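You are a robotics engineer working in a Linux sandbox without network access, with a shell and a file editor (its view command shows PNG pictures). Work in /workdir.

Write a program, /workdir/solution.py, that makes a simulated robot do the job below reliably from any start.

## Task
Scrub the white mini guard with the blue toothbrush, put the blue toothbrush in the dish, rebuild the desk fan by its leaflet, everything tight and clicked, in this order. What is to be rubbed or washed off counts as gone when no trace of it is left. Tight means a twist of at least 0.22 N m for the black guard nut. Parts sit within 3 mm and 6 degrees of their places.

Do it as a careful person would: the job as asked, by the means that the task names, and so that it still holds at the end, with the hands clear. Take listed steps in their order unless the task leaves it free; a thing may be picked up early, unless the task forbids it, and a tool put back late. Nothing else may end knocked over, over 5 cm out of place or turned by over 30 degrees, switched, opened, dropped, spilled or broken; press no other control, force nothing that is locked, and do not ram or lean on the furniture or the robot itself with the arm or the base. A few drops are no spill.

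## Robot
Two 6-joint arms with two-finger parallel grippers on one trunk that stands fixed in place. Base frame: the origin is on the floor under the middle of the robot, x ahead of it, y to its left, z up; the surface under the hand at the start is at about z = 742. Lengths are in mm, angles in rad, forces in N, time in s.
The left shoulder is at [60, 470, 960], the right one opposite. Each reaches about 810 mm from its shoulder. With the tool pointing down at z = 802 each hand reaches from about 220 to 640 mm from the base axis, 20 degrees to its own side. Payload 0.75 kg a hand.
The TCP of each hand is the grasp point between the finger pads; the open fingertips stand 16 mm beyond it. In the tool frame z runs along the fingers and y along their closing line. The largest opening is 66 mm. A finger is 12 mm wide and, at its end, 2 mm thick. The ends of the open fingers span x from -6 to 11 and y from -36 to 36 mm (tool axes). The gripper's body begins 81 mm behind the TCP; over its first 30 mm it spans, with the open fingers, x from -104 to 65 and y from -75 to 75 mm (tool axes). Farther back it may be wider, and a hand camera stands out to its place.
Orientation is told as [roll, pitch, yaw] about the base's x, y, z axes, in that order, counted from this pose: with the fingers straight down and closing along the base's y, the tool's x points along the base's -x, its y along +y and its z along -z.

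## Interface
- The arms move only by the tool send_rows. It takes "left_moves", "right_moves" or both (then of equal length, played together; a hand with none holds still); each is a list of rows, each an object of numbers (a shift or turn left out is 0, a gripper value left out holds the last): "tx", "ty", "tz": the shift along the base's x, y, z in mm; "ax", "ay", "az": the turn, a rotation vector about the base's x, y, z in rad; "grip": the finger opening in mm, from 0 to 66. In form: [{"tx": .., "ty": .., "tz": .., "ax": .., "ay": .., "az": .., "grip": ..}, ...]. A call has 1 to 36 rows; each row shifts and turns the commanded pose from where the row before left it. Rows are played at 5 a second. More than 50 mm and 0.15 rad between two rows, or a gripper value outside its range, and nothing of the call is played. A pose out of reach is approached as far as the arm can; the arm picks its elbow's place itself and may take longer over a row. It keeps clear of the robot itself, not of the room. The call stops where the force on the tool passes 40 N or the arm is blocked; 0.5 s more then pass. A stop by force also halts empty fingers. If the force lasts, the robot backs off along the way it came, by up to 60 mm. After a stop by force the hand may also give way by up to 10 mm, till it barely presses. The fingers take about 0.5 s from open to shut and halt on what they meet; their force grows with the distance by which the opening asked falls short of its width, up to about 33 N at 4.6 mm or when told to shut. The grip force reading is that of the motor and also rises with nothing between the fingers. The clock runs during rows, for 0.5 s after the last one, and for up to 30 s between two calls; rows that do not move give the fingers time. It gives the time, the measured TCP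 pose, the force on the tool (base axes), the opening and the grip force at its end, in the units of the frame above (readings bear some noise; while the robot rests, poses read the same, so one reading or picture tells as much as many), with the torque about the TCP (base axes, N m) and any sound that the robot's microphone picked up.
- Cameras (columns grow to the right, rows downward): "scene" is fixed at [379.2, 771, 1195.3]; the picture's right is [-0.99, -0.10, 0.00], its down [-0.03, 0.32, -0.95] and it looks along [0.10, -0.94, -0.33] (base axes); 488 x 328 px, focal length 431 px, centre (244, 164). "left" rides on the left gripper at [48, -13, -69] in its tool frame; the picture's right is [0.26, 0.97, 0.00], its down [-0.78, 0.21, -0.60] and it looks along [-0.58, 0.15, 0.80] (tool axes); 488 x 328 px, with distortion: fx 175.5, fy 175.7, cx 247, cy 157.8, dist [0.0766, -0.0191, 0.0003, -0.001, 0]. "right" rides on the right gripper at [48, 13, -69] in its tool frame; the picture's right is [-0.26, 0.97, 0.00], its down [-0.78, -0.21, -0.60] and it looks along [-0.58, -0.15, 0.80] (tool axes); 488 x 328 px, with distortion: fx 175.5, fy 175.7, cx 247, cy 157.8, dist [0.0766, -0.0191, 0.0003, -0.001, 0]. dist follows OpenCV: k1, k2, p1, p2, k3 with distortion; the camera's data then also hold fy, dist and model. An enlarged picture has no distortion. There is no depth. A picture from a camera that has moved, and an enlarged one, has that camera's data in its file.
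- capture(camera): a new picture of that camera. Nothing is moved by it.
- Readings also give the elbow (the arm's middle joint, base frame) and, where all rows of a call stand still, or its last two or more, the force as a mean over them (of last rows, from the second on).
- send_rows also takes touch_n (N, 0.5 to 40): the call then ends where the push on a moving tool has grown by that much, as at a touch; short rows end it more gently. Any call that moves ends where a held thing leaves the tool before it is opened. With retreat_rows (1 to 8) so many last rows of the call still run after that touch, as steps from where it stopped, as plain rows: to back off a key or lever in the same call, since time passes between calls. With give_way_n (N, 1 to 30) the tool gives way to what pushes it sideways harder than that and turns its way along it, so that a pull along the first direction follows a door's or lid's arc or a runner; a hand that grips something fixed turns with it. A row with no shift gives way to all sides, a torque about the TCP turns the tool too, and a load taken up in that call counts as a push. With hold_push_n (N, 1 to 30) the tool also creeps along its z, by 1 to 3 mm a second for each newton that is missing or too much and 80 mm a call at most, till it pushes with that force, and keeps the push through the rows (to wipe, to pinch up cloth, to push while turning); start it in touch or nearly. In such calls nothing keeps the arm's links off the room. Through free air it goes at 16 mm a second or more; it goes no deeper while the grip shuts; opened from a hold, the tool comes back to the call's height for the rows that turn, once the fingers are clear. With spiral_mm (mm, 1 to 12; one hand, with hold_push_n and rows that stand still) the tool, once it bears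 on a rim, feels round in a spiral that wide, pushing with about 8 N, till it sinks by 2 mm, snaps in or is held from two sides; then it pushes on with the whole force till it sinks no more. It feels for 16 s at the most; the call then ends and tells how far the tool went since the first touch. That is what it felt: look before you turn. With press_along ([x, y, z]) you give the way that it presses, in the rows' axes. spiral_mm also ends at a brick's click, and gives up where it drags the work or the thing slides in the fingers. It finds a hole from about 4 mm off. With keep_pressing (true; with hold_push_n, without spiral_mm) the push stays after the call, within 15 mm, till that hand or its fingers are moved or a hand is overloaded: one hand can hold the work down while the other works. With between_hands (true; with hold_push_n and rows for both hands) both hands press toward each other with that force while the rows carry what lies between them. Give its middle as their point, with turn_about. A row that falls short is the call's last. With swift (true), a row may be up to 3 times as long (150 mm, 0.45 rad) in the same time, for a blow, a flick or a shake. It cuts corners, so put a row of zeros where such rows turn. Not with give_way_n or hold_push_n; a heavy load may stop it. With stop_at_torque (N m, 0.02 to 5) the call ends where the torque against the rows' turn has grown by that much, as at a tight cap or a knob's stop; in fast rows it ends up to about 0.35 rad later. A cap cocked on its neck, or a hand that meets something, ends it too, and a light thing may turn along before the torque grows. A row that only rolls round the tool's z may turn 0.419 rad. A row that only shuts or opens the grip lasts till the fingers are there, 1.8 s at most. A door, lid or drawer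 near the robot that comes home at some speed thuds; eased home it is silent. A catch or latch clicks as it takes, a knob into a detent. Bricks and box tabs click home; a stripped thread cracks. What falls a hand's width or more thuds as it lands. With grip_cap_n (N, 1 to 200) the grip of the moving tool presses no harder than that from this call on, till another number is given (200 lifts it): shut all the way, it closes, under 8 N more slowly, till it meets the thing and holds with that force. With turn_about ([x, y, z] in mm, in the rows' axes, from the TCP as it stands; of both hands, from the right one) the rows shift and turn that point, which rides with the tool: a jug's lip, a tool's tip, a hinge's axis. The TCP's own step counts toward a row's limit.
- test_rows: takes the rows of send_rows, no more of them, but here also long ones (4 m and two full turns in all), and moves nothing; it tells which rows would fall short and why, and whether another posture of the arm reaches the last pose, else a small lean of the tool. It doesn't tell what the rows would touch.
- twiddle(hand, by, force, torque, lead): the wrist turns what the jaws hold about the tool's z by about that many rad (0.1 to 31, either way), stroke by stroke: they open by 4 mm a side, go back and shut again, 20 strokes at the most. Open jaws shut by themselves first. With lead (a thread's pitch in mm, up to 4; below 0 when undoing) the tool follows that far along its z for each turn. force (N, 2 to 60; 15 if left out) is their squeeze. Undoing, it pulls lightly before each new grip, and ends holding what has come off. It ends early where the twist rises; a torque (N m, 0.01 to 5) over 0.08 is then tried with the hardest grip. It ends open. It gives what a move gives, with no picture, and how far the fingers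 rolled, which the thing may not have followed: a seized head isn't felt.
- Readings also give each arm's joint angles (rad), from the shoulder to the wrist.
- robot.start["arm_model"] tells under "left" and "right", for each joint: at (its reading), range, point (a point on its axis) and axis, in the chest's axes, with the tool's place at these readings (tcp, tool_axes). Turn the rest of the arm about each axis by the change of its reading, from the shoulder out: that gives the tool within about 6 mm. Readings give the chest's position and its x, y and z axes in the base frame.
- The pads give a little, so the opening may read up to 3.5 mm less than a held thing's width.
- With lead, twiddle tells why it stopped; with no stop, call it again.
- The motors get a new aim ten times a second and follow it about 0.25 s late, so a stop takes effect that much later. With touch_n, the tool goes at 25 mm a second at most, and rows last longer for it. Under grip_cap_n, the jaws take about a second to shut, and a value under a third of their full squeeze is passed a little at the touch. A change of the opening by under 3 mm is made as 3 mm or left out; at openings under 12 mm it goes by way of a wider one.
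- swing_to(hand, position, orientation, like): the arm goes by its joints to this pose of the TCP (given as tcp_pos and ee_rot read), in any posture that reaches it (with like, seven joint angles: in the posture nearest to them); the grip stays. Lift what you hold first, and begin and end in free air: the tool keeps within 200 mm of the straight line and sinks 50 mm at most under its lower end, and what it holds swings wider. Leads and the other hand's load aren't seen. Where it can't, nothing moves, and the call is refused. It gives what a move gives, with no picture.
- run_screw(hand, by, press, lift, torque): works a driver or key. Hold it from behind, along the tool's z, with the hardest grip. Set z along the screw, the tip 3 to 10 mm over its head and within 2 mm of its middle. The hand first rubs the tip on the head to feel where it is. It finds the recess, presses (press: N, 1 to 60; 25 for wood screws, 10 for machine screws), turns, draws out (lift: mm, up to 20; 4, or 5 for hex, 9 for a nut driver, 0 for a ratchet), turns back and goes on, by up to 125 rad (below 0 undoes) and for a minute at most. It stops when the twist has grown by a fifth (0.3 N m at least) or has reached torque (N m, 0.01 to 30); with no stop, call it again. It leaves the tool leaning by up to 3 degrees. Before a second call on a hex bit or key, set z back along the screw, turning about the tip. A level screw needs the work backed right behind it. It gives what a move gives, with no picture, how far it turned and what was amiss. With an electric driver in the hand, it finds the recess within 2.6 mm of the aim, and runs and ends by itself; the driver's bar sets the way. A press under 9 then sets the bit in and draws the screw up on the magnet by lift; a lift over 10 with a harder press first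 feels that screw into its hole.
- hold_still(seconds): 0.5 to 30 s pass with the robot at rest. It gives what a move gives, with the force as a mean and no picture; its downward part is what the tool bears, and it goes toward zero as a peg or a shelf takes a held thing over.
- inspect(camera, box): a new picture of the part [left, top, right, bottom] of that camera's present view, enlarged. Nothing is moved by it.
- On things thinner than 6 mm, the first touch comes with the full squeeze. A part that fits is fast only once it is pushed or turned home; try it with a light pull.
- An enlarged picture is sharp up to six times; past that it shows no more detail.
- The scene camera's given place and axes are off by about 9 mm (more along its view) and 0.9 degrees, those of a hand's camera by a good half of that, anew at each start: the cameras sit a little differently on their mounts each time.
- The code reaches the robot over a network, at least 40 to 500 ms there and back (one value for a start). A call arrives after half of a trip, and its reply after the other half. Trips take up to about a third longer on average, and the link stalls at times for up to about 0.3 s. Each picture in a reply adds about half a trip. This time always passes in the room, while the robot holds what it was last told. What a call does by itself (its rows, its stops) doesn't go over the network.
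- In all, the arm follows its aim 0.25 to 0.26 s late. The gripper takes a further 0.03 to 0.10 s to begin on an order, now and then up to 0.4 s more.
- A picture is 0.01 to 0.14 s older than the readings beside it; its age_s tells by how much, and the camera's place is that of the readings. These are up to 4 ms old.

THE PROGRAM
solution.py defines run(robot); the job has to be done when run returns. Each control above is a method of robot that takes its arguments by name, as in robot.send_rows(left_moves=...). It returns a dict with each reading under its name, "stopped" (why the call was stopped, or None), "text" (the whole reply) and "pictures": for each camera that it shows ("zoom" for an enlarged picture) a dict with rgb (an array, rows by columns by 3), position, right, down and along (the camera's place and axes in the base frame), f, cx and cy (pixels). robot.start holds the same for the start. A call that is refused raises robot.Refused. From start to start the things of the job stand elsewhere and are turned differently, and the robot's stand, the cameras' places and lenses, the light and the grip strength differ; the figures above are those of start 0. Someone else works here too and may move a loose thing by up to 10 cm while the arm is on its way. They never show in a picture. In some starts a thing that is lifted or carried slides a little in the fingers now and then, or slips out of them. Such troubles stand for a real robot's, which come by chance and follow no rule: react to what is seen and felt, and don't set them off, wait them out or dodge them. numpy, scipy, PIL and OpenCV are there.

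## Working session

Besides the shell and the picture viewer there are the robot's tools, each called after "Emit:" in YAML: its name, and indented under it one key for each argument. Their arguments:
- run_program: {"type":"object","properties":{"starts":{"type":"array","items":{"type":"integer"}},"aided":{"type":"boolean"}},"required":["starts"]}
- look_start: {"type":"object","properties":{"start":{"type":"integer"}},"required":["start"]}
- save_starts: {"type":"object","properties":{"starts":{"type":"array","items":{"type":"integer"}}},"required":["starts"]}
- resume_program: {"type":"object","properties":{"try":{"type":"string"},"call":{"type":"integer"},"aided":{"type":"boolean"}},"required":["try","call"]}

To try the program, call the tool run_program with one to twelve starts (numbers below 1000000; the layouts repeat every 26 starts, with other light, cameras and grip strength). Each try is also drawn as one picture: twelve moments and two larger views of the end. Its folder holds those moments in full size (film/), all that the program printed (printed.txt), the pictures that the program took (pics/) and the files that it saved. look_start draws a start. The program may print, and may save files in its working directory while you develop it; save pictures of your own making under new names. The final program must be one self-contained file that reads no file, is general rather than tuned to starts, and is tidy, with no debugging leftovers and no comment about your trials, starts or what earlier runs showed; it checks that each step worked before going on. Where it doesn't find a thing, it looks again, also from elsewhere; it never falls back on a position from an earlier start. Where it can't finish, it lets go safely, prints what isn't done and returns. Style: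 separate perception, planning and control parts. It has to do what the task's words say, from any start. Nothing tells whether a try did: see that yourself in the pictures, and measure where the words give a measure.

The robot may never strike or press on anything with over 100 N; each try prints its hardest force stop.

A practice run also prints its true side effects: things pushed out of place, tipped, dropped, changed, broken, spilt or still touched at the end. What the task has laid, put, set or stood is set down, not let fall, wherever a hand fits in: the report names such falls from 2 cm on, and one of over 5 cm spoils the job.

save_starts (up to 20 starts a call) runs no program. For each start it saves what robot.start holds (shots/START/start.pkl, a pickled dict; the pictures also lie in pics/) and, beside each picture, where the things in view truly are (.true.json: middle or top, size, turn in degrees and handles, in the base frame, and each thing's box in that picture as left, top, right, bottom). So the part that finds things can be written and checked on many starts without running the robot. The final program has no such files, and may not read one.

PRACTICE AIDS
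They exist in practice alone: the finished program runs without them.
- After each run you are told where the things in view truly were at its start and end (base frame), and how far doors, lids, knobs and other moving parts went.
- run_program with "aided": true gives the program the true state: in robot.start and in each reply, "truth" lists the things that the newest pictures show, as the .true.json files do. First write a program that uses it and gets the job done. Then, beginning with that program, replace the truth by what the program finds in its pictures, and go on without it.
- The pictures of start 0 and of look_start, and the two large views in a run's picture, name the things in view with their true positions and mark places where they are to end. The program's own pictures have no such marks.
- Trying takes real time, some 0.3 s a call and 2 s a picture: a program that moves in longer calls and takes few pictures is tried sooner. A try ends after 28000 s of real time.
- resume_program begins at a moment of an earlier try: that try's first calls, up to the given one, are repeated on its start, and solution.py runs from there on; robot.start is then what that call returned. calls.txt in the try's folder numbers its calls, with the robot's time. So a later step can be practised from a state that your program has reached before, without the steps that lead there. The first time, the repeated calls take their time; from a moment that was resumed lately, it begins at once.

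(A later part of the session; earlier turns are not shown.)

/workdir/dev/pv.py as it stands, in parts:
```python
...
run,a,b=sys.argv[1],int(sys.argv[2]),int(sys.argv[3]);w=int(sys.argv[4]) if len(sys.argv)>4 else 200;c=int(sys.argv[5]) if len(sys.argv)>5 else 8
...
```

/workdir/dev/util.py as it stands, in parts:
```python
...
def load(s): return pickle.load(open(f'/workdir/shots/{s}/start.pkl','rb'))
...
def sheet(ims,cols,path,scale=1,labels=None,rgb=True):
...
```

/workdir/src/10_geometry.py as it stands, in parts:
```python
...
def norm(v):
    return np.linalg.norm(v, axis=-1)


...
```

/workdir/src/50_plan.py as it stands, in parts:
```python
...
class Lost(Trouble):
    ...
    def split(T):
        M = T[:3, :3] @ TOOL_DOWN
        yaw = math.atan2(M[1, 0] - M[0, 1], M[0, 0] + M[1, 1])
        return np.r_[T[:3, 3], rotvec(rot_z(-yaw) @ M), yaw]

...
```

Emit:
run_program:
  starts: [292,293,294,295,296,297,298,299,300,301,302,303]

```text
start 292: the program ran to its end; ended at 1410 s after 928 calls; force stops 0; side effects: none; picture: runs/083_start292/film.png
truly, at the start (base frame, mm): blue toothbrush middle [479.0, -236.0, 759.0], turned -180.0 degrees; white mini guard middle [397.0, 171.0, 769.0], turned -89.0 degrees; dish top [325.0, -121.0, 746.0], turned -90.0 degrees; teal front guard middle [644.0, -101.0, 765.0], turned -86.0 degrees; black guard nut middle [574.0, 249.0, 749.0], turned -8.0 degrees; yellow impeller middle [650.0, 118.0, 762.0], turned 82.0 degrees; orange rim cap middle [453.0, 34.0, 750.0], turned 147.0 degrees; orange rim cap middle [402.0, -185.0, 750.0], turned 114.0 degrees; dish middle [325.0, -121.0, 748.0], turned -90.0 degrees; yellow shaft cap middle [368.0, 351.0, 753.0], turned 90.0 degrees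; brush rest middle [450.0, -236.0, 752.0], turned -90.0 degrees; brass thumb nut middle [315.0, 350.0, 749.0], turned 90.0 degrees; white thermal fuse middle [368.0, 406.0, 754.0], turned -90.0 degrees; brass thumb nut middle [315.0, 402.0, 749.0], turned 90.0 degrees; front motor shield middle [450.0, 381.0, 756.0], turned -90.0 degrees; rotor middle [565.0, 371.0, 820.0], turned 90.0 degrees
truly, at the end (base frame, mm): blue toothbrush middle [328.0, -117.0, 752.0], turned 89.0 degrees; white mini guard middle [445.0, -96.0, 864.0], turned 91.0 degrees; dish top [325.0, -121.0, 746.0], turned -90.0 degrees; teal front guard middle [445.0, -95.0, 898.0], turned -89.0 degrees; black guard nut middle [445.0, -96.0, 846.0], turned -131.0 degrees; yellow impeller middle [449.0, -95.0, 877.0], turned 53.0 degrees; orange rim cap middle [332.0, -99.0, 887.0], turned 160.0 degrees; yellow shaft cap middle [368.0, 351.0, 753.0], turned 90.0 degrees; brown plug middle [475.0, -479.0, 770.0], turned 90.0 degrees; front motor shield middle [450.0, 381.0, 756.0], turned -90.0 degrees; brown plug middle [511.0, -479.0, 770.0], turned 90.0 degrees; brown lead middle [493.0, -386.0, 751.0]; rear motor frame middle [490.0, 566.0, 796.0], turned -90.0 degrees; blue plug middle [547.0, -479.0, 770.0], turned 90.0 degrees; rotor middle [565.0, 371.0, 820.0], turned 90.0 degrees; blue plug middle [583.0, -479.0, 770.0], turned 90.0 degrees
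Trying to scrub the white guard: the white mini guard is not where it was.
The job is done.

start 293: the program ran to its end; ended at 1353 s after 855 calls; force stops 0; side effects: none; picture: runs/083_start293/film.png
truly, at the start (base frame, mm): blue toothbrush middle [520.0, -301.0, 759.0], turned -178.0 degrees; white mini guard middle [458.0, 44.0, 769.0], turned -91.0 degrees; dish top [375.0, -221.0, 746.0], turned -90.0 degrees; teal front guard middle [725.0, -211.0, 765.0], turned -180.0 degrees; black guard nut middle [545.0, 204.0, 749.0], turned 179.0 degrees; yellow impeller middle [703.0, 92.0, 762.0], turned -23.0 degrees; orange rim cap middle [561.0, -107.0, 750.0], turned 168.0 degrees; orange rim cap middle [592.0, -152.0, 750.0], turned -163.0 degrees; brass thumb nut middle [365.0, 250.0, 749.0], turned 90.0 degrees; yellow shaft cap middle [418.0, 251.0, 753.0], turned 90.0 degrees; brass thumb nut middle [365.0, 302.0, 749.0], turned 90.0 degrees; white thermal fuse middle [418.0, 306.0, 754.0], turned -90.0 degrees; dish middle [375.0, -221.0, 748.0], turned -90.0 degrees; front motor shield middle [500.0, 281.0, 756.0], turned -90.0 degrees; brass thumb nut middle [365.0, 354.0, 749.0], turned 90.0 degrees; black capacitor middle [427.0, 368.0, 757.0], turned -90.0 degrees
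truly, at the end (base frame, mm): blue toothbrush middle [382.0, -218.0, 752.0], turned 85.0 degrees; white mini guard middle [495.0, -195.0, 864.0], turned -90.0 degrees; dish top [375.0, -221.0, 746.0], turned -90.0 degrees; teal front guard middle [495.0, -195.0, 898.0], turned 90.0 degrees; black guard nut middle [495.0, -196.0, 846.0], turned 159.0 degrees; yellow impeller middle [491.0, -196.0, 877.0], turned -142.0 degrees; orange rim cap middle [608.0, -196.0, 887.0], turned 13.0 degrees; orange rim cap middle [382.0, -195.0, 887.0], turned -79.0 degrees; brass thumb nut middle [365.0, 406.0, 749.0], turned 90.0 degrees; brass thumb nut middle [365.0, 354.0, 749.0], turned 90.0 degrees; black capacitor middle [427.0, 368.0, 757.0], turned -90.0 degrees; brass thumb nut middle [365.0, 302.0, 749.0], turned 90.0 degrees; white thermal fuse middle [418.0, 306.0, 754.0], turned -90.0 degrees; brass thumb nut middle [365.0, 250.0, 749.0], turned 90.0 degrees; yellow shaft cap middle [418.0, 251.0, 753.0], turned 90.0 degrees; brown plug middle [525.0, -579.0, 770.0], turned 90.0 degrees
The job is done.

start 294: the program ran to its end; ended at 1371 s after 918 calls; force stops 0; side effects: none; picture: runs/083_start294/film.png
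truly, at the start (base frame, mm): blue toothbrush middle [426.0, -257.0, 759.0], turned 164.0 degrees; white mini guard middle [371.0, 115.0, 769.0], turned 9.0 degrees; dish top [275.0, -171.0, 746.0], turned -90.0 degrees; teal front guard middle [625.0, -161.0, 765.0], turned -180.0 degrees; black guard nut middle [552.0, 232.0, 749.0], turned -152.0 degrees; yellow impeller middle [606.0, 98.0, 762.0], turned 102.0 degrees; orange rim cap middle [491.0, -184.0, 750.0], turned -148.0 degrees; orange rim cap middle [329.0, -182.0, 750.0], turned 55.0 degrees; dish middle [275.0, -171.0, 748.0], turned -90.0 degrees; brush rest middle [398.0, -249.0, 752.0], turned -106.0 degrees; yellow shaft cap middle [318.0, 301.0, 753.0], turned 90.0 degrees; brass thumb nut middle [265.0, 300.0, 749.0], turned 90.0 degrees; front motor shield middle [400.0, 331.0, 756.0], turned -90.0 degrees; rotor middle [515.0, 321.0, 820.0], turned 90.0 degrees; white thermal fuse middle [318.0, 356.0, 754.0], turned -90.0 degrees; brass thumb nut middle [265.0, 352.0, 749.0], turned 90.0 degrees
truly, at the end (base frame, mm): blue toothbrush middle [279.0, -168.0, 752.0], turned 87.0 degrees; white mini guard middle [396.0, -146.0, 864.0], turned 90.0 degrees; dish top [275.0, -171.0, 746.0], turned -90.0 degrees; teal front guard middle [396.0, -147.0, 898.0], turned -90.0 degrees; black guard nut middle [395.0, -146.0, 846.0], turned 76.0 degrees; yellow impeller middle [399.0, -145.0, 877.0], turned 54.0 degrees; orange rim cap middle [283.0, -145.0, 887.0], turned -119.0 degrees; orange rim cap middle [509.0, -146.0, 887.0], turned 40.0 degrees; black capacitor middle [327.0, 418.0, 757.0], turned -90.0 degrees; white thermal fuse middle [318.0, 356.0, 754.0], turned -90.0 degrees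; brown plug middle [425.0, -529.0, 770.0], turned 90.0 degrees; rear motor frame middle [440.0, 516.0, 796.0], turned -90.0 degrees; brown plug middle [461.0, -529.0, 770.0], turned 90.0 degrees; brown lead middle [443.0, -436.0, 751.0]; front motor shield middle [400.0, 331.0, 756.0], turned -90.0 degrees; blue plug middle [497.0, -529.0, 770.0], turned 90.0 degrees
Trying to find the things: not found: orange rim cap.
The job is done.

start 295: the program ran to its end; ended at 1526 s after 827 calls; force stops 0; side effects: none; picture: runs/083_start295/film.png
truly, at the start (base frame, mm): blue toothbrush middle [481.0, -247.0, 759.0], turned -178.0 degrees; white mini guard middle [446.0, 147.0, 769.0], turned -90.0 degrees; dish top [325.0, -121.0, 746.0], turned -90.0 degrees; teal front guard middle [675.0, -111.0, 765.0], turned -180.0 degrees; black guard nut middle [636.0, 269.0, 749.0], turned 96.0 degrees; yellow impeller middle [677.0, 136.0, 762.0], turned 102.0 degrees; orange rim cap middle [394.0, 3.0, 750.0], turned -67.0 degrees; orange rim cap middle [400.0, -188.0, 750.0], turned -78.0 degrees; dish middle [325.0, -121.0, 748.0], turned -90.0 degrees; yellow shaft cap middle [368.0, 351.0, 753.0], turned 90.0 degrees; brass thumb nut middle [315.0, 350.0, 749.0], turned 90.0 degrees; brush rest middle [452.0, -247.0, 752.0], turned -88.0 degrees; front motor shield middle [450.0, 381.0, 756.0], turned -90.0 degrees; white thermal fuse middle [368.0, 406.0, 754.0], turned -90.0 degrees; rotor middle [565.0, 371.0, 820.0], turned 90.0 degrees; brass thumb nut middle [315.0, 402.0, 749.0], turned 90.0 degrees
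truly, at the end (base frame, mm): blue toothbrush middle [329.0, -117.0, 752.0], turned 88.0 degrees; white mini guard middle [446.0, -96.0, 864.0], turned 91.0 degrees; dish top [325.0, -121.0, 746.0], turned -90.0 degrees; teal front guard middle [446.0, -95.0, 898.0], turned 91.0 degrees; black guard nut middle [445.0, -96.0, 846.0], turned -30.0 degrees; yellow impeller middle [449.0, -94.0, 877.0], turned 78.0 degrees; orange rim cap middle [559.0, -95.0, 887.0], turned -161.0 degrees; orange rim cap middle [333.0, -98.0, 887.0], turned 30.0 degrees; brass thumb nut middle [315.0, 454.0, 749.0], turned 90.0 degrees; black capacitor middle [377.0, 468.0, 757.0], turned -90.0 degrees; brass thumb nut middle [315.0, 402.0, 749.0], turned 90.0 degrees; white thermal fuse middle [368.0, 406.0, 754.0], turned -90.0 degrees; brass thumb nut middle [315.0, 350.0, 749.0], turned 90.0 degrees; yellow shaft cap middle [368.0, 351.0, 753.0], turned 90.0 degrees; blue bearing cover middle [380.0, 554.0, 754.0], turned 90.0 degrees; brown plug middle [475.0, -479.0, 770.0], turned 90.0 degrees
The job is done.

start 296: the program ran to its end; ended at 1700 s after 936 calls; force stops 0; side effects: none; picture: runs/083_start296/film.png
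truly, at the start (base frame, mm): blue toothbrush middle [491.0, -348.0, 759.0], turned -179.0 degrees; white mini guard middle [422.0, 47.0, 769.0], turned -87.0 degrees; dish top [325.0, -221.0, 746.0], turned -90.0 degrees; teal front guard middle [675.0, -211.0, 765.0], turned -180.0 degrees; black guard nut middle [647.0, 189.0, 749.0], turned 98.0 degrees; yellow impeller middle [663.0, 62.0, 762.0], turned -82.0 degrees; orange rim cap middle [498.0, 201.0, 750.0], turned 112.0 degrees; orange rim cap middle [543.0, -243.0, 750.0], turned 94.0 degrees; yellow shaft cap middle [368.0, 251.0, 753.0], turned 90.0 degrees; brass thumb nut middle [315.0, 250.0, 749.0], turned 90.0 degrees; brass thumb nut middle [315.0, 302.0, 749.0], turned 90.0 degrees; white thermal fuse middle [368.0, 306.0, 754.0], turned -90.0 degrees; front motor shield middle [450.0, 281.0, 756.0], turned -90.0 degrees; brass thumb nut middle [315.0, 354.0, 749.0], turned 90.0 degrees; rotor middle [565.0, 271.0, 820.0], turned 90.0 degrees; black capacitor middle [377.0, 368.0, 757.0], turned -90.0 degrees
truly, at the end (base frame, mm): blue toothbrush middle [330.0, -219.0, 752.0], turned 88.0 degrees; white mini guard middle [445.0, -195.0, 864.0], turned -91.0 degrees; dish top [325.0, -221.0, 746.0], turned -90.0 degrees; teal front guard middle [446.0, -195.0, 898.0], turned -90.0 degrees; black guard nut middle [445.0, -196.0, 846.0], turned 3.0 degrees; yellow impeller middle [443.0, -192.0, 877.0], turned 155.0 degrees; orange rim cap middle [558.0, -196.0, 887.0], turned 82.0 degrees; orange rim cap middle [332.0, -194.0, 887.0], turned 107.0 degrees; brass thumb nut middle [315.0, 406.0, 749.0], turned 90.0 degrees; blue bearing cover middle [380.0, 454.0, 754.0], turned 90.0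 degrees; brass thumb nut middle [315.0, 354.0, 749.0], turned 90.0 degrees; black capacitor middle [377.0, 368.0, 757.0], turned -90.0 degrees; brass thumb nut middle [315.0, 302.0, 749.0], turned 90.0 degrees; white thermal fuse middle [368.0, 306.0, 754.0], turned -90.0 degrees; rear motor frame middle [490.0, 466.0, 796.0], turned -90.0 degrees; brown plug middle [475.0, -579.0, 770.0], turned 90.0 degrees
Trying to clear the small parts from round the motor: the orange rim cap is not where it was.
The job is done.

start 297: the program ran to its end; ended at 1357 s after 834 calls; force stops 0; side effects: none; picture: runs/083_start297/film.png
truly, at the start (base frame, mm): blue toothbrush middle [430.0, -298.0, 759.0], turned 179.0 degrees; white mini guard middle [377.0, 119.0, 769.0], turned -90.0 degrees; dish top [275.0, -171.0, 746.0], turned -90.0 degrees; teal front guard middle [625.0, -161.0, 765.0], turned -180.0 degrees; black guard nut middle [471.0, -24.0, 749.0], turned 179.0 degrees; yellow impeller middle [629.0, 151.0, 762.0], turned 106.0 degrees; orange rim cap middle [558.0, 32.0, 750.0], turned 113.0 degrees; orange rim cap middle [369.0, -60.0, 750.0], turned 166.0 degrees; yellow shaft cap middle [318.0, 301.0, 753.0], turned 90.0 degrees; brass thumb nut middle [265.0, 300.0, 749.0], turned 90.0 degrees; front motor shield middle [400.0, 331.0, 756.0], turned -90.0 degrees; dish middle [275.0, -171.0, 748.0], turned -90.0 degrees; rotor middle [515.0, 321.0, 820.0], turned 90.0 degrees; white thermal fuse middle [318.0, 356.0, 754.0], turned -90.0 degrees; brass thumb nut middle [265.0, 352.0, 749.0], turned 90.0 degrees; drilled block middle [515.0, 321.0, 764.0], turned 90.0 degrees
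truly, at the end (base frame, mm): blue toothbrush middle [279.0, -168.0, 752.0], turned 89.0 degrees; white mini guard middle [395.0, -146.0, 864.0], turned -88.0 degrees; dish top [275.0, -171.0, 746.0], turned -90.0 degrees; teal front guard middle [396.0, -146.0, 898.0], turned -88.0 degrees; black guard nut middle [395.0, -146.0, 846.0], turned 170.0 degrees; yellow impeller middle [397.0, -142.0, 877.0], turned 102.0 degrees; orange rim cap middle [508.0, -141.0, 887.0], turned -1.0 degrees; orange rim cap middle [282.0, -150.0, 887.0], turned 72.0 degrees; black capacitor middle [327.0, 418.0, 757.0], turned -90.0 degrees; white thermal fuse middle [318.0, 356.0, 754.0], turned -90.0 degrees; brass thumb nut middle [265.0, 352.0, 749.0], turned 90.0 degrees; rear motor frame middle [440.0, 516.0, 796.0], turned -90.0 degrees; brown lead middle [443.0, -436.0, 751.0]; brown plug middle [461.0, -529.0, 770.0], turned 90.0 degrees; front motor shield middle [400.0, 331.0, 756.0], turned -90.0 degrees; yellow shaft cap middle [318.0, 301.0, 753.0], turned 90.0 degrees
Trying to mount the white guard: the white mini guard is not where it was.
The job is done.

start 298: the program ran to its end; ended at 1305 s after 836 calls; force stops 0; side effects: none; picture: runs/083_start298/film.png
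truly, at the start (base frame, mm): blue toothbrush middle [467.0, -208.0, 759.0], turned -177.0 degrees; white mini guard middle [404.0, 180.0, 769.0], turned -12.0 degrees; dish top [325.0, -121.0, 746.0], turned -90.0 degrees; teal front guard middle [675.0, -111.0, 765.0], turned -180.0 degrees; black guard nut middle [655.0, 269.0, 749.0], turned -15.0 degrees; yellow impeller middle [645.0, 113.0, 762.0], turned -8.0 degrees; orange rim cap middle [442.0, 11.0, 750.0], turned 53.0 degrees; orange rim cap middle [484.0, -7.0, 750.0], turned 56.0 degrees; dish middle [325.0, -121.0, 748.0], turned -90.0 degrees; brush rest middle [438.0, -210.0, 752.0], turned -87.0 degrees; brass thumb nut middle [315.0, 350.0, 749.0], turned 90.0 degrees; yellow shaft cap middle [368.0, 351.0, 753.0], turned 90.0 degrees; brass thumb nut middle [315.0, 402.0, 749.0], turned 90.0 degrees; white thermal fuse middle [368.0, 406.0, 754.0], turned -90.0 degrees; front motor shield middle [450.0, 381.0, 756.0], turned -90.0 degrees; rotor middle [565.0, 371.0, 820.0], turned 90.0 degrees
truly, at the end (base frame, mm): blue toothbrush middle [335.0, -116.0, 752.0], turned 85.0 degrees; white mini guard middle [446.0, -95.0, 864.0], turned 90.0 degrees; dish top [325.0, -121.0, 746.0], turned -90.0 degrees; teal front guard middle [446.0, -95.0, 898.0], turned 91.0 degrees; black guard nut middle [445.0, -96.0, 846.0], turned -91.0 degrees; yellow impeller middle [446.0, -100.0, 877.0], turned -30.0 degrees; orange rim cap middle [559.0, -94.0, 887.0], turned 108.0 degrees; orange rim cap middle [333.0, -96.0, 887.0], turned 117.0 degrees; brass thumb nut middle [315.0, 402.0, 749.0], turned 90.0 degrees; white thermal fuse middle [368.0, 406.0, 754.0], turned -90.0 degrees; brass thumb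 nut middle [315.0, 350.0, 749.0], turned 90.0 degrees; yellow shaft cap middle [368.0, 351.0, 753.0], turned 90.0 degrees; brown plug middle [475.0, -479.0, 770.0], turned 90.0 degrees; front motor shield middle [450.0, 381.0, 756.0], turned -90.0 degrees; brown plug middle [511.0, -479.0, 770.0], turned 90.0 degrees; brown lead middle [493.0, -386.0, 751.0]
The job is done.

start 299: the program ran to its end; ended at 1379 s after 777 calls; force stops 0; side effects: none; picture: runs/083_start299/film.png
truly, at the start (base frame, mm): blue toothbrush middle [433.0, -293.0, 759.0], turned 177.0 degrees; white mini guard middle [385.0, 119.0, 769.0], turned 84.0 degrees; dish top [275.0, -171.0, 746.0], turned -90.0 degrees; teal front guard middle [625.0, -161.0, 765.0], turned -180.0 degrees; black guard nut middle [670.0, 237.0, 749.0], turned -35.0 degrees; yellow impeller middle [637.0, 93.0, 762.0], turned 110.0 degrees; orange rim cap middle [423.0, -43.0, 750.0], turned -26.0 degrees; orange rim cap middle [382.0, -32.0, 750.0], turned 84.0 degrees; yellow shaft cap middle [318.0, 301.0, 753.0], turned 90.0 degrees; brass thumb nut middle [265.0, 300.0, 749.0], turned 90.0 degrees; front motor shield middle [400.0, 331.0, 756.0], turned -90.0 degrees; white thermal fuse middle [318.0, 356.0, 754.0], turned -90.0 degrees; rotor middle [515.0, 321.0, 820.0], turned 90.0 degrees; brass thumb nut middle [265.0, 352.0, 749.0], turned 90.0 degrees; dish middle [275.0, -171.0, 748.0], turned -90.0 degrees; drilled block middle [515.0, 321.0, 764.0], turned 90.0 degrees
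truly, at the end (base frame, mm): blue toothbrush middle [281.0, -168.0, 752.0], turned 87.0 degrees; white mini guard middle [396.0, -145.0, 864.0], turned 90.0 degrees; dish top [275.0, -171.0, 746.0], turned -90.0 degrees; teal front guard middle [397.0, -145.0, 898.0], turned -90.0 degrees; black guard nut middle [395.0, -146.0, 846.0], turned -114.0 degrees; yellow impeller middle [398.0, -143.0, 877.0], turned 92.0 degrees; orange rim cap middle [283.0, -144.0, 887.0], turned -67.0 degrees; orange rim cap middle [509.0, -146.0, 887.0], turned 30.0 degrees; black capacitor middle [327.0, 418.0, 757.0], turned -90.0 degrees; white thermal fuse middle [318.0, 356.0, 754.0], turned -90.0 degrees; brown plug middle [425.0, -529.0, 770.0], turned 90.0 degrees; rear motor frame middle [440.0, 516.0, 796.0], turned -90.0 degrees; front motor shield middle [400.0, 331.0, 756.0], turned -90.0 degrees; yellow shaft cap middle [318.0, 301.0, 753.0], turned 90.0 degrees; brown lead middle [443.0, -436.0, 751.0]; brown plug middle [461.0, -529.0, 770.0], turned 90.0 degrees
The job is done.

start 300: the program ran to its end; ended at 1201 s after 787 calls; force stops 0; side effects: none; picture: runs/083_start300/film.png
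truly, at the start (base frame, mm): blue toothbrush middle [474.0, -308.0, 759.0], turned -179.0 degrees; white mini guard middle [372.0, 59.0, 769.0], turned -15.0 degrees; dish top [325.0, -221.0, 746.0], turned -90.0 degrees; teal front guard middle [675.0, -211.0, 765.0], turned -180.0 degrees; black guard nut middle [643.0, 171.0, 749.0], turned -83.0 degrees; yellow impeller middle [624.0, 33.0, 762.0], turned 115.0 degrees; orange rim cap middle [529.0, -155.0, 750.0], turned 61.0 degrees; orange rim cap middle [405.0, -120.0, 750.0], turned -88.0 degrees; dish middle [325.0, -221.0, 748.0], turned -90.0 degrees; brass thumb nut middle [315.0, 250.0, 749.0], turned 90.0 degrees; brush rest middle [445.0, -308.0, 752.0], turned -89.0 degrees; yellow shaft cap middle [368.0, 251.0, 753.0], turned 90.0 degrees; brass thumb nut middle [315.0, 302.0, 749.0], turned 90.0 degrees; white thermal fuse middle [368.0, 306.0, 754.0], turned -90.0 degrees; front motor shield middle [450.0, 281.0, 756.0], turned -90.0 degrees; brass thumb nut middle [315.0, 354.0, 749.0], turned 90.0 degrees
truly, at the end (base frame, mm): blue toothbrush middle [326.0, -217.0, 752.0], turned 89.0 degrees; white mini guard middle [445.0, -196.0, 864.0], turned 90.0 degrees; dish top [325.0, -221.0, 746.0], turned -90.0 degrees; teal front guard middle [445.0, -196.0, 898.0], turned -90.0 degrees; black guard nut middle [445.0, -196.0, 846.0], turned -124.0 degrees; yellow impeller middle [445.0, -192.0, 877.0], turned 133.0 degrees; orange rim cap middle [558.0, -196.0, 887.0], turned -171.0 degrees; orange rim cap middle [332.0, -195.0, 887.0], turned -29.0 degrees; blue bearing cover middle [380.0, 454.0, 754.0], turned 90.0 degrees; black capacitor middle [377.0, 368.0, 757.0], turned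 -90.0 degrees; brass thumb nut middle [315.0, 354.0, 749.0], turned 90.0 degrees; brass thumb nut middle [315.0, 302.0, 749.0], turned 90.0 degrees; white thermal fuse middle [368.0, 306.0, 754.0], turned -90.0 degrees; rear motor frame middle [490.0, 466.0, 796.0], turned -90.0 degrees; brown lead middle [493.0, -486.0, 751.0]; brass thumb nut middle [315.0, 250.0, 749.0], turned 90.0 degrees
The job is done.

start 301: the program ran to its end; ended at 1458 s after 794 calls; force stops 0; side effects: none; picture: runs/083_start301/film.png
truly, at the start (base frame, mm): blue toothbrush middle [419.0, -282.0, 759.0], turned -177.0 degrees; white mini guard middle [383.0, 91.0, 769.0], turned -93.0 degrees; dish top [275.0, -171.0, 746.0], turned -90.0 degrees; teal front guard middle [625.0, -161.0, 765.0], turned -180.0 degrees; black guard nut middle [578.0, 242.0, 749.0], turned 134.0 degrees; yellow impeller middle [637.0, 85.0, 762.0], turned 111.0 degrees; orange rim cap middle [343.0, -69.0, 750.0], turned 154.0 degrees; orange rim cap middle [399.0, 267.0, 750.0], turned 2.0 degrees; dish middle [275.0, -171.0, 748.0], turned -90.0 degrees; yellow shaft cap middle [318.0, 301.0, 753.0], turned 90.0 degrees; brass thumb nut middle [265.0, 300.0, 749.0], turned 90.0 degrees; front motor shield middle [400.0, 331.0, 756.0], turned -90.0 degrees; brush rest middle [390.0, -284.0, 752.0], turned -87.0 degrees; rotor middle [515.0, 321.0, 820.0], turned 90.0 degrees; white thermal fuse middle [318.0, 356.0, 754.0], turned -90.0 degrees; brass thumb nut middle [265.0, 352.0, 749.0], turned 90.0 degrees
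truly, at the end (base frame, mm): blue toothbrush middle [284.0, -168.0, 752.0], turned 85.0 degrees; white mini guard middle [395.0, -145.0, 864.0], turned 90.0 degrees; dish top [275.0, -171.0, 746.0], turned -90.0 degrees; teal front guard middle [395.0, -146.0, 898.0], turned -90.0 degrees; black guard nut middle [395.0, -146.0, 846.0], turned 1.0 degrees; yellow impeller middle [398.0, -143.0, 877.0], turned 86.0 degrees; orange rim cap middle [282.0, -145.0, 887.0], turned -135.0 degrees; orange rim cap middle [508.0, -145.0, 887.0], turned 18.0 degrees; black capacitor middle [327.0, 418.0, 757.0], turned -90.0 degrees; white thermal fuse middle [318.0, 356.0, 754.0], turned -90.0 degrees; brass thumb nut middle [265.0, 352.0, 749.0], turned 90.0 degrees; brown lead middle [443.0, -436.0, 751.0]; brown plug middle [461.0, -529.0, 770.0], turned 90.0 degrees; yellow shaft cap middle [318.0, 301.0, 753.0], turned 90.0 degrees; front motor shield middle [400.0, 331.0, 756.0], turned -90.0 degrees; brass thumb nut middle [265.0, 300.0, 749.0], turned 90.0 degrees
Trying to mount the teal guard: the teal front guard is not where it was.
The job is done.

start 302: the program ran to its end; ended at 1550 s after 852 calls; force stops 0; side effects: none; picture: runs/083_start302/film.png
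truly, at the start (base frame, mm): blue toothbrush middle [425.0, -289.0, 759.0], turned -176.0 degrees; white mini guard middle [392.0, 104.0, 769.0], turned -92.0 degrees; dish top [275.0, -171.0, 746.0], turned -90.0 degrees; teal front guard middle [625.0, -161.0, 765.0], turned -180.0 degrees; black guard nut middle [391.0, -51.0, 749.0], turned 108.0 degrees; yellow impeller middle [622.0, 117.0, 762.0], turned 95.0 degrees; orange rim cap middle [487.0, -97.0, 750.0], turned -170.0 degrees; orange rim cap middle [294.0, -32.0, 750.0], turned 84.0 degrees; brush rest middle [396.0, -291.0, 752.0], turned -86.0 degrees; dish middle [275.0, -171.0, 748.0], turned -90.0 degrees; brown lead middle [443.0, -436.0, 751.0]; blue lead middle [515.0, -436.0, 751.0]; brass thumb nut middle [265.0, 300.0, 749.0], turned 90.0 degrees; yellow shaft cap middle [318.0, 301.0, 753.0], turned 90.0 degrees; white lead middle [587.0, -436.0, 751.0]; brown plug middle [425.0, -529.0, 770.0], turned 90.0 degrees
truly, at the end (base frame, mm): blue toothbrush middle [279.0, -169.0, 752.0], turned 88.0 degrees; white mini guard middle [394.0, -146.0, 864.0], turned -88.0 degrees; teal front guard middle [395.0, -147.0, 898.0], turned -88.0 degrees; black guard nut middle [395.0, -146.0, 846.0], turned 45.0 degrees; yellow impeller middle [398.0, -143.0, 877.0], turned 86.0 degrees; orange rim cap middle [281.0, -149.0, 887.0], turned -65.0 degrees; orange rim cap middle [507.0, -143.0, 887.0], turned -166.0 degrees; brown plug middle [425.0, -529.0, 770.0], turned 90.0 degrees; rear motor frame middle [440.0, 516.0, 796.0], turned -90.0 degrees; front motor shield middle [400.0, 331.0, 756.0], turned -90.0 degrees; brown lead middle [443.0, -436.0, 751.0]; brown plug middle [461.0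, -529.0, 770.0], turned 90.0 degrees; rotor middle [515.0, 321.0, 820.0], turned 90.0 degrees; blue plug middle [497.0, -529.0, 770.0], turned 90.0 degrees; brush rest middle [396.0, -291.0, 752.0], turned -86.0 degrees; blue lead middle [515.0, -436.0, 751.0]
Trying to click the impeller on: the left hand was stopped: stopped in row 9 (left hand): the held thing left the tool; the commanded pose is now the measured one.
The job is done.

start 303: the program ran to its end; ended at 1362 s after 851 calls; force stops 0; side effects: none; picture: runs/083_start303/film.png
truly, at the start (base frame, mm): blue toothbrush middle [536.0, -195.0, 759.0], turned 180.0 degrees; white mini guard middle [403.0, 223.0, 769.0], turned 101.0 degrees; dish top [325.0, -71.0, 746.0], turned -90.0 degrees; teal front guard middle [675.0, -61.0, 765.0], turned -180.0 degrees; black guard nut middle [585.0, 302.0, 749.0], turned 90.0 degrees; yellow impeller middle [687.0, 193.0, 762.0], turned 110.0 degrees; orange rim cap middle [473.0, 62.0, 750.0], turned -20.0 degrees; orange rim cap middle [405.0, 56.0, 750.0], turned -76.0 degrees; dish middle [325.0, -71.0, 748.0], turned -90.0 degrees; brush rest middle [507.0, -195.0, 752.0], turned -90.0 degrees; brass thumb nut middle [315.0, 400.0, 749.0], turned 90.0 degrees; yellow shaft cap middle [368.0, 401.0, 753.0], turned 90.0 degrees; brown lead middle [493.0, -336.0, 751.0]; brass thumb nut middle [315.0, 452.0, 749.0], turned 90.0 degrees
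truly, at the end (base frame, mm): blue toothbrush middle [325.0, -70.0, 752.0], turned 89.0 degrees; white mini guard middle [445.0, -45.0, 864.0], turned 90.0 degrees; dish top [325.0, -71.0, 746.0], turned -90.0 degrees; teal front guard middle [445.0, -45.0, 898.0], turned -90.0 degrees; black guard nut middle [445.0, -46.0, 846.0], turned 9.0 degrees; yellow impeller middle [449.0, -44.0, 877.0], turned 80.0 degrees; orange rim cap middle [332.0, -45.0, 887.0], turned 28.0 degrees; orange rim cap middle [558.0, -45.0, 887.0], turned -137.0 degrees; brass thumb nut middle [315.0, 400.0, 749.0], turned 90.0 degrees; white thermal fuse middle [368.0, 456.0, 754.0], turned -90.0 degrees; yellow shaft cap middle [368.0, 401.0, 753.0], turned 90.0 degrees; front motor shield middle [450.0, 431.0, 756.0], turned -90.0 degrees; brown plug middle [511.0, -429.0, 770.0], turned 90.0 degrees; rotor middle [565.0, 421.0, 820.0], turned 90.0 degrees; brown lead middle [493.0, -336.0, 751.0]; rear motor frame middle [490.0, 616.0, 796.0], turned -90.0 degrees
The job is done.
```

```bash
cd /workdir; cmp solution.py old/solution_083.py && echo same; ls runs/083_start292; ls runs/083_start292/pics | wc -l; cat dev/frec.py; cat dev/pv.py; head -20 runs/083_start292/calls.txt; grep -n "def look_for_dust" -A40 src/80_job.py
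```

```text
same
calls.txt
film
film.png
pics
printed.txt
solution.py
356
"""rebuilds calibration and bench of a final-build run from its pics: F=FRun('066_start184'); F.view(479,'right'); F.b"""
from rec import *
class FRun:
    def __init__(s,run):
        s.F={int(f.split('/')[-1].split('_')[0]):f for f in glob.glob(f'/workdir/runs/{run}/pics/*.png')};s.K={h:Kinematics(h) for h in SIDES}
        ns=sorted(s.F)[1:57];V=[s.view(n,SIDES[i%2]) for i,n in enumerate(ns)]
        wide,narrow=[v for i,v in enumerate(V) if i%4<2],[v for i,v in enumerate(V) if i%4>1]
        calibrate(narrow,list(s.K.values()));[v.place() for v in wide];s.b=Bench();s.b.take_stock(wide,narrow);s.b.furnish()
    def view(s,n,h,op=66):
        f=s.F[n];v=View(dict(json.load(open(f[:-3]+'json')),rgb=cv2.imread(f)[...,::-1]),s.K[h],op);v.n=n;return v
"""contact sheet of a run's own pictures: pv.py RUN first last [w cols]"""
import sys;sys.path.insert(0,'/workdir/dev')
from util import *
run,a,b=sys.argv[1],int(sys.argv[2]),int(sys.argv[3]);w=int(sys.argv[4]) if len(sys.argv)>4 else 200;c=int(sys.argv[5]) if len(sys.argv)>5 else 8
F=[f for f in sorted(glob.glob(f'/workdir/runs/{run}/pics/*.png'),key=lambda f:int(f.split('/')[-1].split('_')[0])) if a<=int(f.split('/')[-1].split('_')[0])<=b]
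ims=[]
for f in F:
    im=cv2.imread(f)[...,::-1];k=w/max(im.shape[1],im.shape[0]*1.3);ims.append(cv2.resize(im,None,fx=k,fy=k,interpolation=cv2.INTER_AREA))
sheet(ims,c,'/workdir/v/a.png',labels=[f.split('/')[-1].split('_')[0] for f in F])
1 0.8 s swing_to
2 1.5 s swing_to
3 5.5 s send_rows
4 5.6 s capture
5 5.7 s capture
6 5.8 s inspect
7 5.9 s inspect
8 8.8 s send_rows
9 8.8 s capture
10 8.9 s capture
11 9.1 s inspect
12 9.2 s inspect
13 13.0 s send_rows
14 13.1 s capture
15 13.2 s capture
16 13.3 s inspect
17 13.4 s inspect
18 16.4 s send_rows
19 16.5 s capture
20 16.6 s capture
127:    def look_for_dust(self):
128-        guard, arm = self.bench.white, self.hands.use("left")
129-        levels = np.full(DUST_BINS, math.nan)
130-        for turn in (0.0, 0.9, -0.9):
131-            self.hands.face(arm, guard.pose[:3, 3], 250, turn, 0.0, 0.17)
132-            self.hands.match(guard, [self.hands.glance(arm, guard)], leeway(5, 0.5, 0.02, 0.08), 16)
133-            levels = np.where(np.isnan(levels), dustiness(arm.close_up(guard.pose[:3, 3], 82), guard.pose), levels)
134-            if np.isnan(levels).sum() <= 2:
135-                self.dusty_level = self.dusty_level or np.nanmedian(levels)
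136-                return dust_spots(np.nan_to_num(levels), 0.55 * self.dusty_level)
137-        raise Trouble("part of the white guard can't be seen")
138-
139-    def prepare_brush(self, spots):
140-        """Sees to it that the right hand holds the brush well by its head; returns the hold and the strokes to make.
141-
142-        Rubbing shifts the brush in the fingers. Once that hinders the strokes, it is set down and taken anew.
143-        """
144-        brush, arm = self.bench.brush, self.right
145-        fresh = min(BRUSH.grasps, key=lambda grasp: grasp.cost).tool
146-        for _ in range(4):
147-            if just_taken := arm.load is not brush:
148-                self.fetch_brush()
149-            self.hands.check_grasp(arm)
150-            slid = apply(arm.grasp, [2.5, 0, 16]) - BRUSH_HEAD
151-            say('   grasp',slid,'%.2f'%math.asin(-arm.grasp[0,2]),'spots',np.degrees(spots).round()) #DEV
152-            if abs(slid[0]) < 7 and -6.5 < slid[2] < 5 and abs(arm.grasp[0, 2]) < 0.28:
153-                leg, strokes = self.planner.scrubbing_hold(arm.grasp, spots)
154-                if strokes or just_taken or not self.planner.scrubbing_hold(fresh, spots)[1]:
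155-                    return leg, strokes
156-            self.hands.put_back(brush)
157-        raise Trouble("the toothbrush keeps sliding in the fingers")
158-
159-    def rub(self, ends, force, count=14):
160-        """Brushes to and fro between two poses of the brush."""
161-        arm = self.right
162-        near, far = (T @ arm.grasp for T in ends)
163-        self.hands.travel(arm, raised(near, 25))
164-        arm.reach(raised(near, 8), 8, 2)
165-        arm.line(near, 4)
166-        joints = [arm.kin.joints(T) for T in between(near, far, 9, 1) + between(far, near, 9, 1)]
167-        arm.send(arm.aims(np.tile(joints, (count, 1)) + force * arm.yielding()))
```

View /workdir/runs/083_start292/film.png

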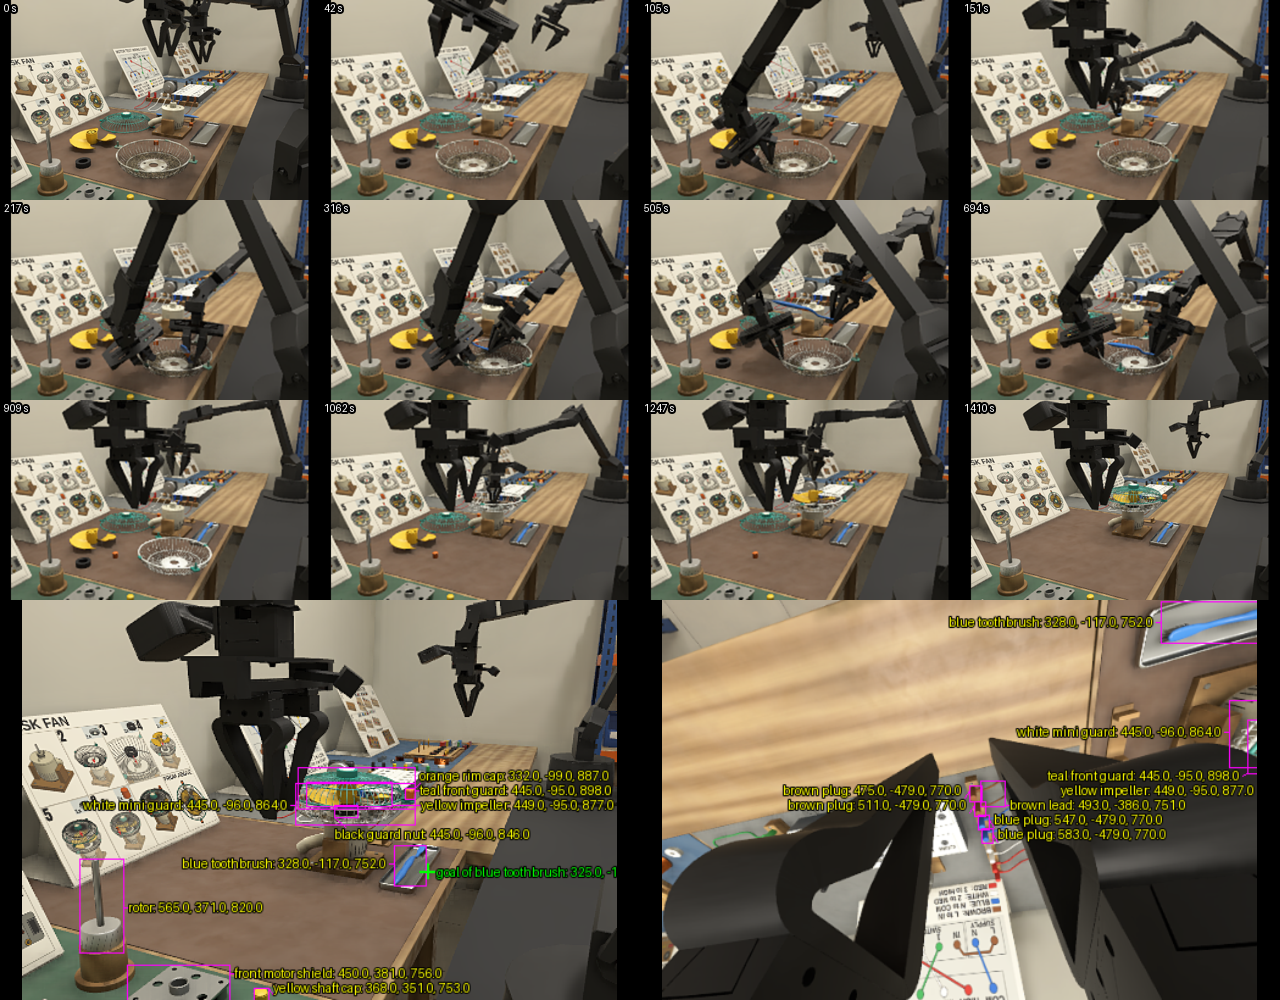

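```bash
cd /workdir/dev && ls ../runs/083_start292/pics | sed 's/_.*\././;' | head -3; ls ../runs/083_start292/pics | grep png | sort -n | tr '\n' ' ' | cut -c1-2600; echo; cat ../runs/083_start292/pics/$(ls ../runs/083_start292/pics | grep zoom.json | sort -n | tail -1); echo; awk '{d=$2-p;p=$2; if(d>9) print $1,$2,d,$4}' ../runs/083_start292/calls.txt; sed -n 167,215p ../src/80_job.py; cat util.py | head -40
```

```text
000.json
000.png
000.json
000_left.png 000_right.png 000_scene.png 005_left.png 006_right.png 007_zoom.png 008_zoom.png 010_left.png 011_right.png 012_zoom.png 013_zoom.png 016_left.png 017_right.png 018_zoom.png 019_zoom.png 021_left.png 022_right.png 023_zoom.png 024_zoom.png 027_left.png 028_right.png 029_zoom.png 030_zoom.png 032_left.png 033_right.png 034_zoom.png 035_zoom.png 038_left.png 039_right.png 040_zoom.png 041_zoom.png 043_left.png 044_right.png 045_zoom.png 046_zoom.png 049_left.png 050_right.png 051_zoom.png 052_zoom.png 054_left.png 055_right.png 056_zoom.png 057_zoom.png 060_left.png 061_right.png 062_zoom.png 063_zoom.png 066_left.png 067_right.png 068_zoom.png 069_zoom.png 071_left.png 072_right.png 073_zoom.png 074_zoom.png 077_left.png 078_right.png 079_zoom.png 080_zoom.png 091_zoom.png 094_zoom.png 106_zoom.png 121_zoom.png 122_zoom.png 130_zoom.png 134_zoom.png 148_zoom.png 149_zoom.png 154_zoom.png 156_zoom.png 166_zoom.png 231_zoom.png 232_zoom.png 235_zoom.png 236_zoom.png 241_zoom.png 249_left.png 250_zoom.png 253_left.png 254_zoom.png 257_left.png 258_zoom.png 262_left.png 263_zoom.png 266_left.png 267_zoom.png 271_zoom.png 274_zoom.png 278_zoom.png 281_zoom.png 293_zoom.png 306_zoom.png 307_zoom.png 311_zoom.png 312_zoom.png 316_zoom.png 318_zoom.png 324_zoom.png 347_zoom.png 348_zoom.png 351_zoom.png 352_zoom.png 358_zoom.png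 359_zoom.png 373_zoom.png 376_zoom.png 390_zoom.png 391_zoom.png 397_zoom.png 400_zoom.png 408_zoom.png 430_zoom.png 431_zoom.png 434_zoom.png 435_zoom.png 440_zoom.png 443_zoom.png 450_zoom.png 472_zoom.png 473_zoom.png 476_zoom.png 477_zoom.png 482_zoom.png 485_zoom.png 497_zoom.png 519_zoom.png 520_zoom.png 525_zoom.png 530_zoom.png 531_zoom.png 545_zoom.png 548_zoom.png 552_zoom.png 554_zoom.png 563_zoom.png 579_zoom.png 581_zoom.png 591_zoom.png 604_zoom.png 607_zoom.png 612_zoom.png 616_zoom.png 621_zoom.png 624_zoom.png 634_zoom.png 644_zoom.png 651_zoom.png 655_zoom.png 661_zoom.png 663_zoom.png 674_zoom.png 684_zoom.png 694_zoom.png 697_zoom.png 776_zoom.png 779_zoom.png 784_zoom.png 787_zoom.png 792_zoom.png 795_zoom.png 802_zoom.png 804_zoom.png 822_zoom.png 834_zoom.png 875_zoom.png 878_zoom.png 895_zoom.png 906_zoom.png 913_zoom.png 916_zoom.png 920_zoom.png 922_zoom.png 932_zoom.png 936_zoom.png 954_zoom.png 956_zoom.png 967_zoom.png 975_zoom.png 

{"position": [255.9, -81.2, 930.3], "right": [0.0864, 0.9877, -0.1303], "down": [0.3846, 0.0875, 0.9189], "along": [0.9191, -0.1295, -0.3722], "f": 566.3, "cx": 278.6, "cy": 271.9, "age_s": 0.039}
77 99.2 31.5 send_rows
235 409.2 34.6 send_rows
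        arm.send(arm.aims(np.tile(joints, (count, 1)) + force * arm.yielding()))
        say('   rub',difference(arm.pose,near)[:3],arm.reading('ft_force'),'tilt %.2f'%tilt_of(ends[0]),difference(self.left.pose,self.bench.white.pose@self.left.grasp)[:3]) #DEV
        arm.line(raised(near, 25), 8)

    def stow_brush(self):
        brush, dish, arm = self.bench.brush, self.bench.dish, self.hands.use("right")
        if arm.load is not brush:
            self.locate(brush)
            if self.brush_in_dish():
                return
            self.fetch_brush()
        self.locate(dish)
        self.hands.face(arm, dish.middle, 260)
        self.hands.match(dish, [self.hands.glance(arm, dish)], leeway(4, 0.5, 0.003, 0.03))
        self.hands.set_down(arm, min(alike(DISH, dish.pose, 2), key=lambda T: strain(arm.kin, T @ IN_DISH @ arm.grasp)) @ IN_DISH)
        self.hands.measure(arm, brush, leeway(4, 3, 0.05, 0.04))
        if not self.brush_in_dish():
            raise Trouble("the toothbrush does not lie in the dish")

    def brush_in_dish(self):
        ends = apply(inverse(self.bench.dish.pose) @ self.bench.brush.pose, [(-93, 0, 23), (93, 0, 14)])
        return (np.abs(ends) < [110, 24, 22]).all()

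    # ---- the fan

    def gauge(self, base):
        """Has each hand measure a part that others are to be mounted on."""
        for side in SIDES:
            self.hands.measure(self.hands.use(side), base, leeway(3, 2, 0.005, 0.03))
            self.gauged[side, base] = base.pose

    def seat(self, base, height, along=0.0):
        """The pose on the motor's top, or on the white guard, that is so high and so far toward the motor's neck."""
        way = math.copysign(1, base.pose[:3, 0] @ self.bench.motor.pose[:3, 0])
        return base.pose @ pose(p=[way * along, 0, height + (MOTOR_TOP if base.part is MOTOR else 0)])

    def mount(self, thing, base, seat, gates):
        """Fetches a part and lowers it onto its seat; returns the arm, which still holds it."""
        arm, end = self.fetch(thing, seat)
        self.hands.fit_on(arm, self.gauged[arm.side, base] @ inverse(base.pose) @ end, gates)
        thing.mounted = True
        return arm

    def confirm(self, arm, thing, seat, height=2.5):
        """Checks that a part sits on its seat, as an arm sees them."""
        thing.mounted = False
        self.hands.measure(arm, thing, leeway(3, 3, 0.03, 0.03))
        off = inverse(seat) @ thing.pose
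        turn = abs(wrap(yaw_of(off), thing.part.period)) if thing.part.period else 0
import pickle,json,numpy as np,cv2,glob,os
def load(s): return pickle.load(open(f'/workdir/shots/{s}/start.pkl','rb'))
def truth(s):
    return json.load(open(f'/workdir/shots/{s}/pics/000_scene.true.json'))['things']
def sheet(ims,cols,path,scale=1,labels=None,rgb=True):
    out=[]
    H=max(i.shape[0] for i in ims);W=max(i.shape[1] for i in ims)
    for k,i in enumerate(ims):
        if i.ndim==2: i=np.dstack([i]*3)
        c=np.zeros((H,W,3),np.uint8);c[:i.shape[0],:i.shape[1]]=i
        if scale!=1: c=cv2.resize(c,None,fx=scale,fy=scale,interpolation=cv2.INTER_CUBIC if scale>1 else cv2.INTER_AREA)
        if labels is not None:
            cv2.putText(c,str(labels[k]),(3,16),0,0.55,(0,0,0),3);cv2.putText(c,str(labels[k]),(3,16),0,0.55,(255,255,0),1)
        out.append(c)
    while len(out)%cols: out.append(np.zeros_like(out[0]))
    g=np.vstack([np.hstack(out[r:r+cols]) for r in range(0,len(out),cols)])
    cv2.imwrite(path,g[:,:,::-1] if rgb else g)
```

```bash
cd /workdir/dev && cat > an100.py <<'E'
"""final-build runs: last dust close-up of each run (found by its framing), or with 'end' the last n pictures"""
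import sys
from util import *
ims=[];L=[]
for d in sorted(glob.glob(f'/workdir/runs/{sys.argv[1]}_*')):
    F=sorted(glob.glob(d+'/pics/*_zoom.png'),key=lambda f:int(f.split('/')[-1].split('_')[0]));c=[]
    for f in F:
        n=int(f.split('/')[-1].split('_')[0])
        if n<82: continue
        j=json.load(open(f[:-3]+'json'));im=cv2.imread(f);h,w=im.shape[:2]
        r=np.array(j['along'])+np.array(j['right'])*(w/2-j['cx'])/j['f']+np.array(j['down'])*(h/2-j['cy'])/j['f']
        t=(746-j['position'][2])/r[2];p=np.array(j['position'])+t*r;half=t*max(w,h)/2/j['f']
        g=cv2.cvtColor(im,cv2.COLOR_BGR2GRAY).astype(np.float32);e=np.abs(cv2.Laplacian(cv2.GaussianBlur(g,(0,0),1),cv2.CV_32F)).mean()/g.mean()
        c.append((n,f,t,half,p,e))
    s=[b for a,b in zip(c,c[1:]) if b[0]==a[0]+1 and 150<b[2]<300 and 70<b[3]<125 and a[3]>1.25*b[3] and b[4][1]>-60 and np.linalg.norm(a[4]-b[4])<70]
    print(d[-3:],[x[0] for x in s])
    im=cv2.imread(s[-1][1])[...,::-1];k=400/max(im.shape[:2]);ims.append(cv2.resize(im,None,fx=k,fy=k,interpolation=cv2.INTER_AREA));L.append(f'{d[-3:]}:{s[-1][0]}')
sheet(ims,4,'/workdir/v/a.png',labels=L)
E
python3 an100.py 083 && cp ../v/a.png ../v/dust083.png; python3 pv.py 083_start292 895 980 330 4
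```

```text
292 [122, 232, 307, 348, 431, 473, 520]
293 [120, 229, 281, 322, 401]
294 [211, 311, 353, 440, 481]
295 [134, 242, 284, 364, 410, 454]
296 [127, 236, 335, 376, 457]
297 [121, 230, 377]
298 [126, 241, 282, 309, 357, 398]
299 [97, 197, 241, 334, 375]
300 [123, 230, 291, 332]
301 [128, 234, 287, 339, 382]
302 [97, 196, 246, 302, 372, 416]
303 [124, 129, 205, 209, 259, 264, 323, 327, 380, 384]
```

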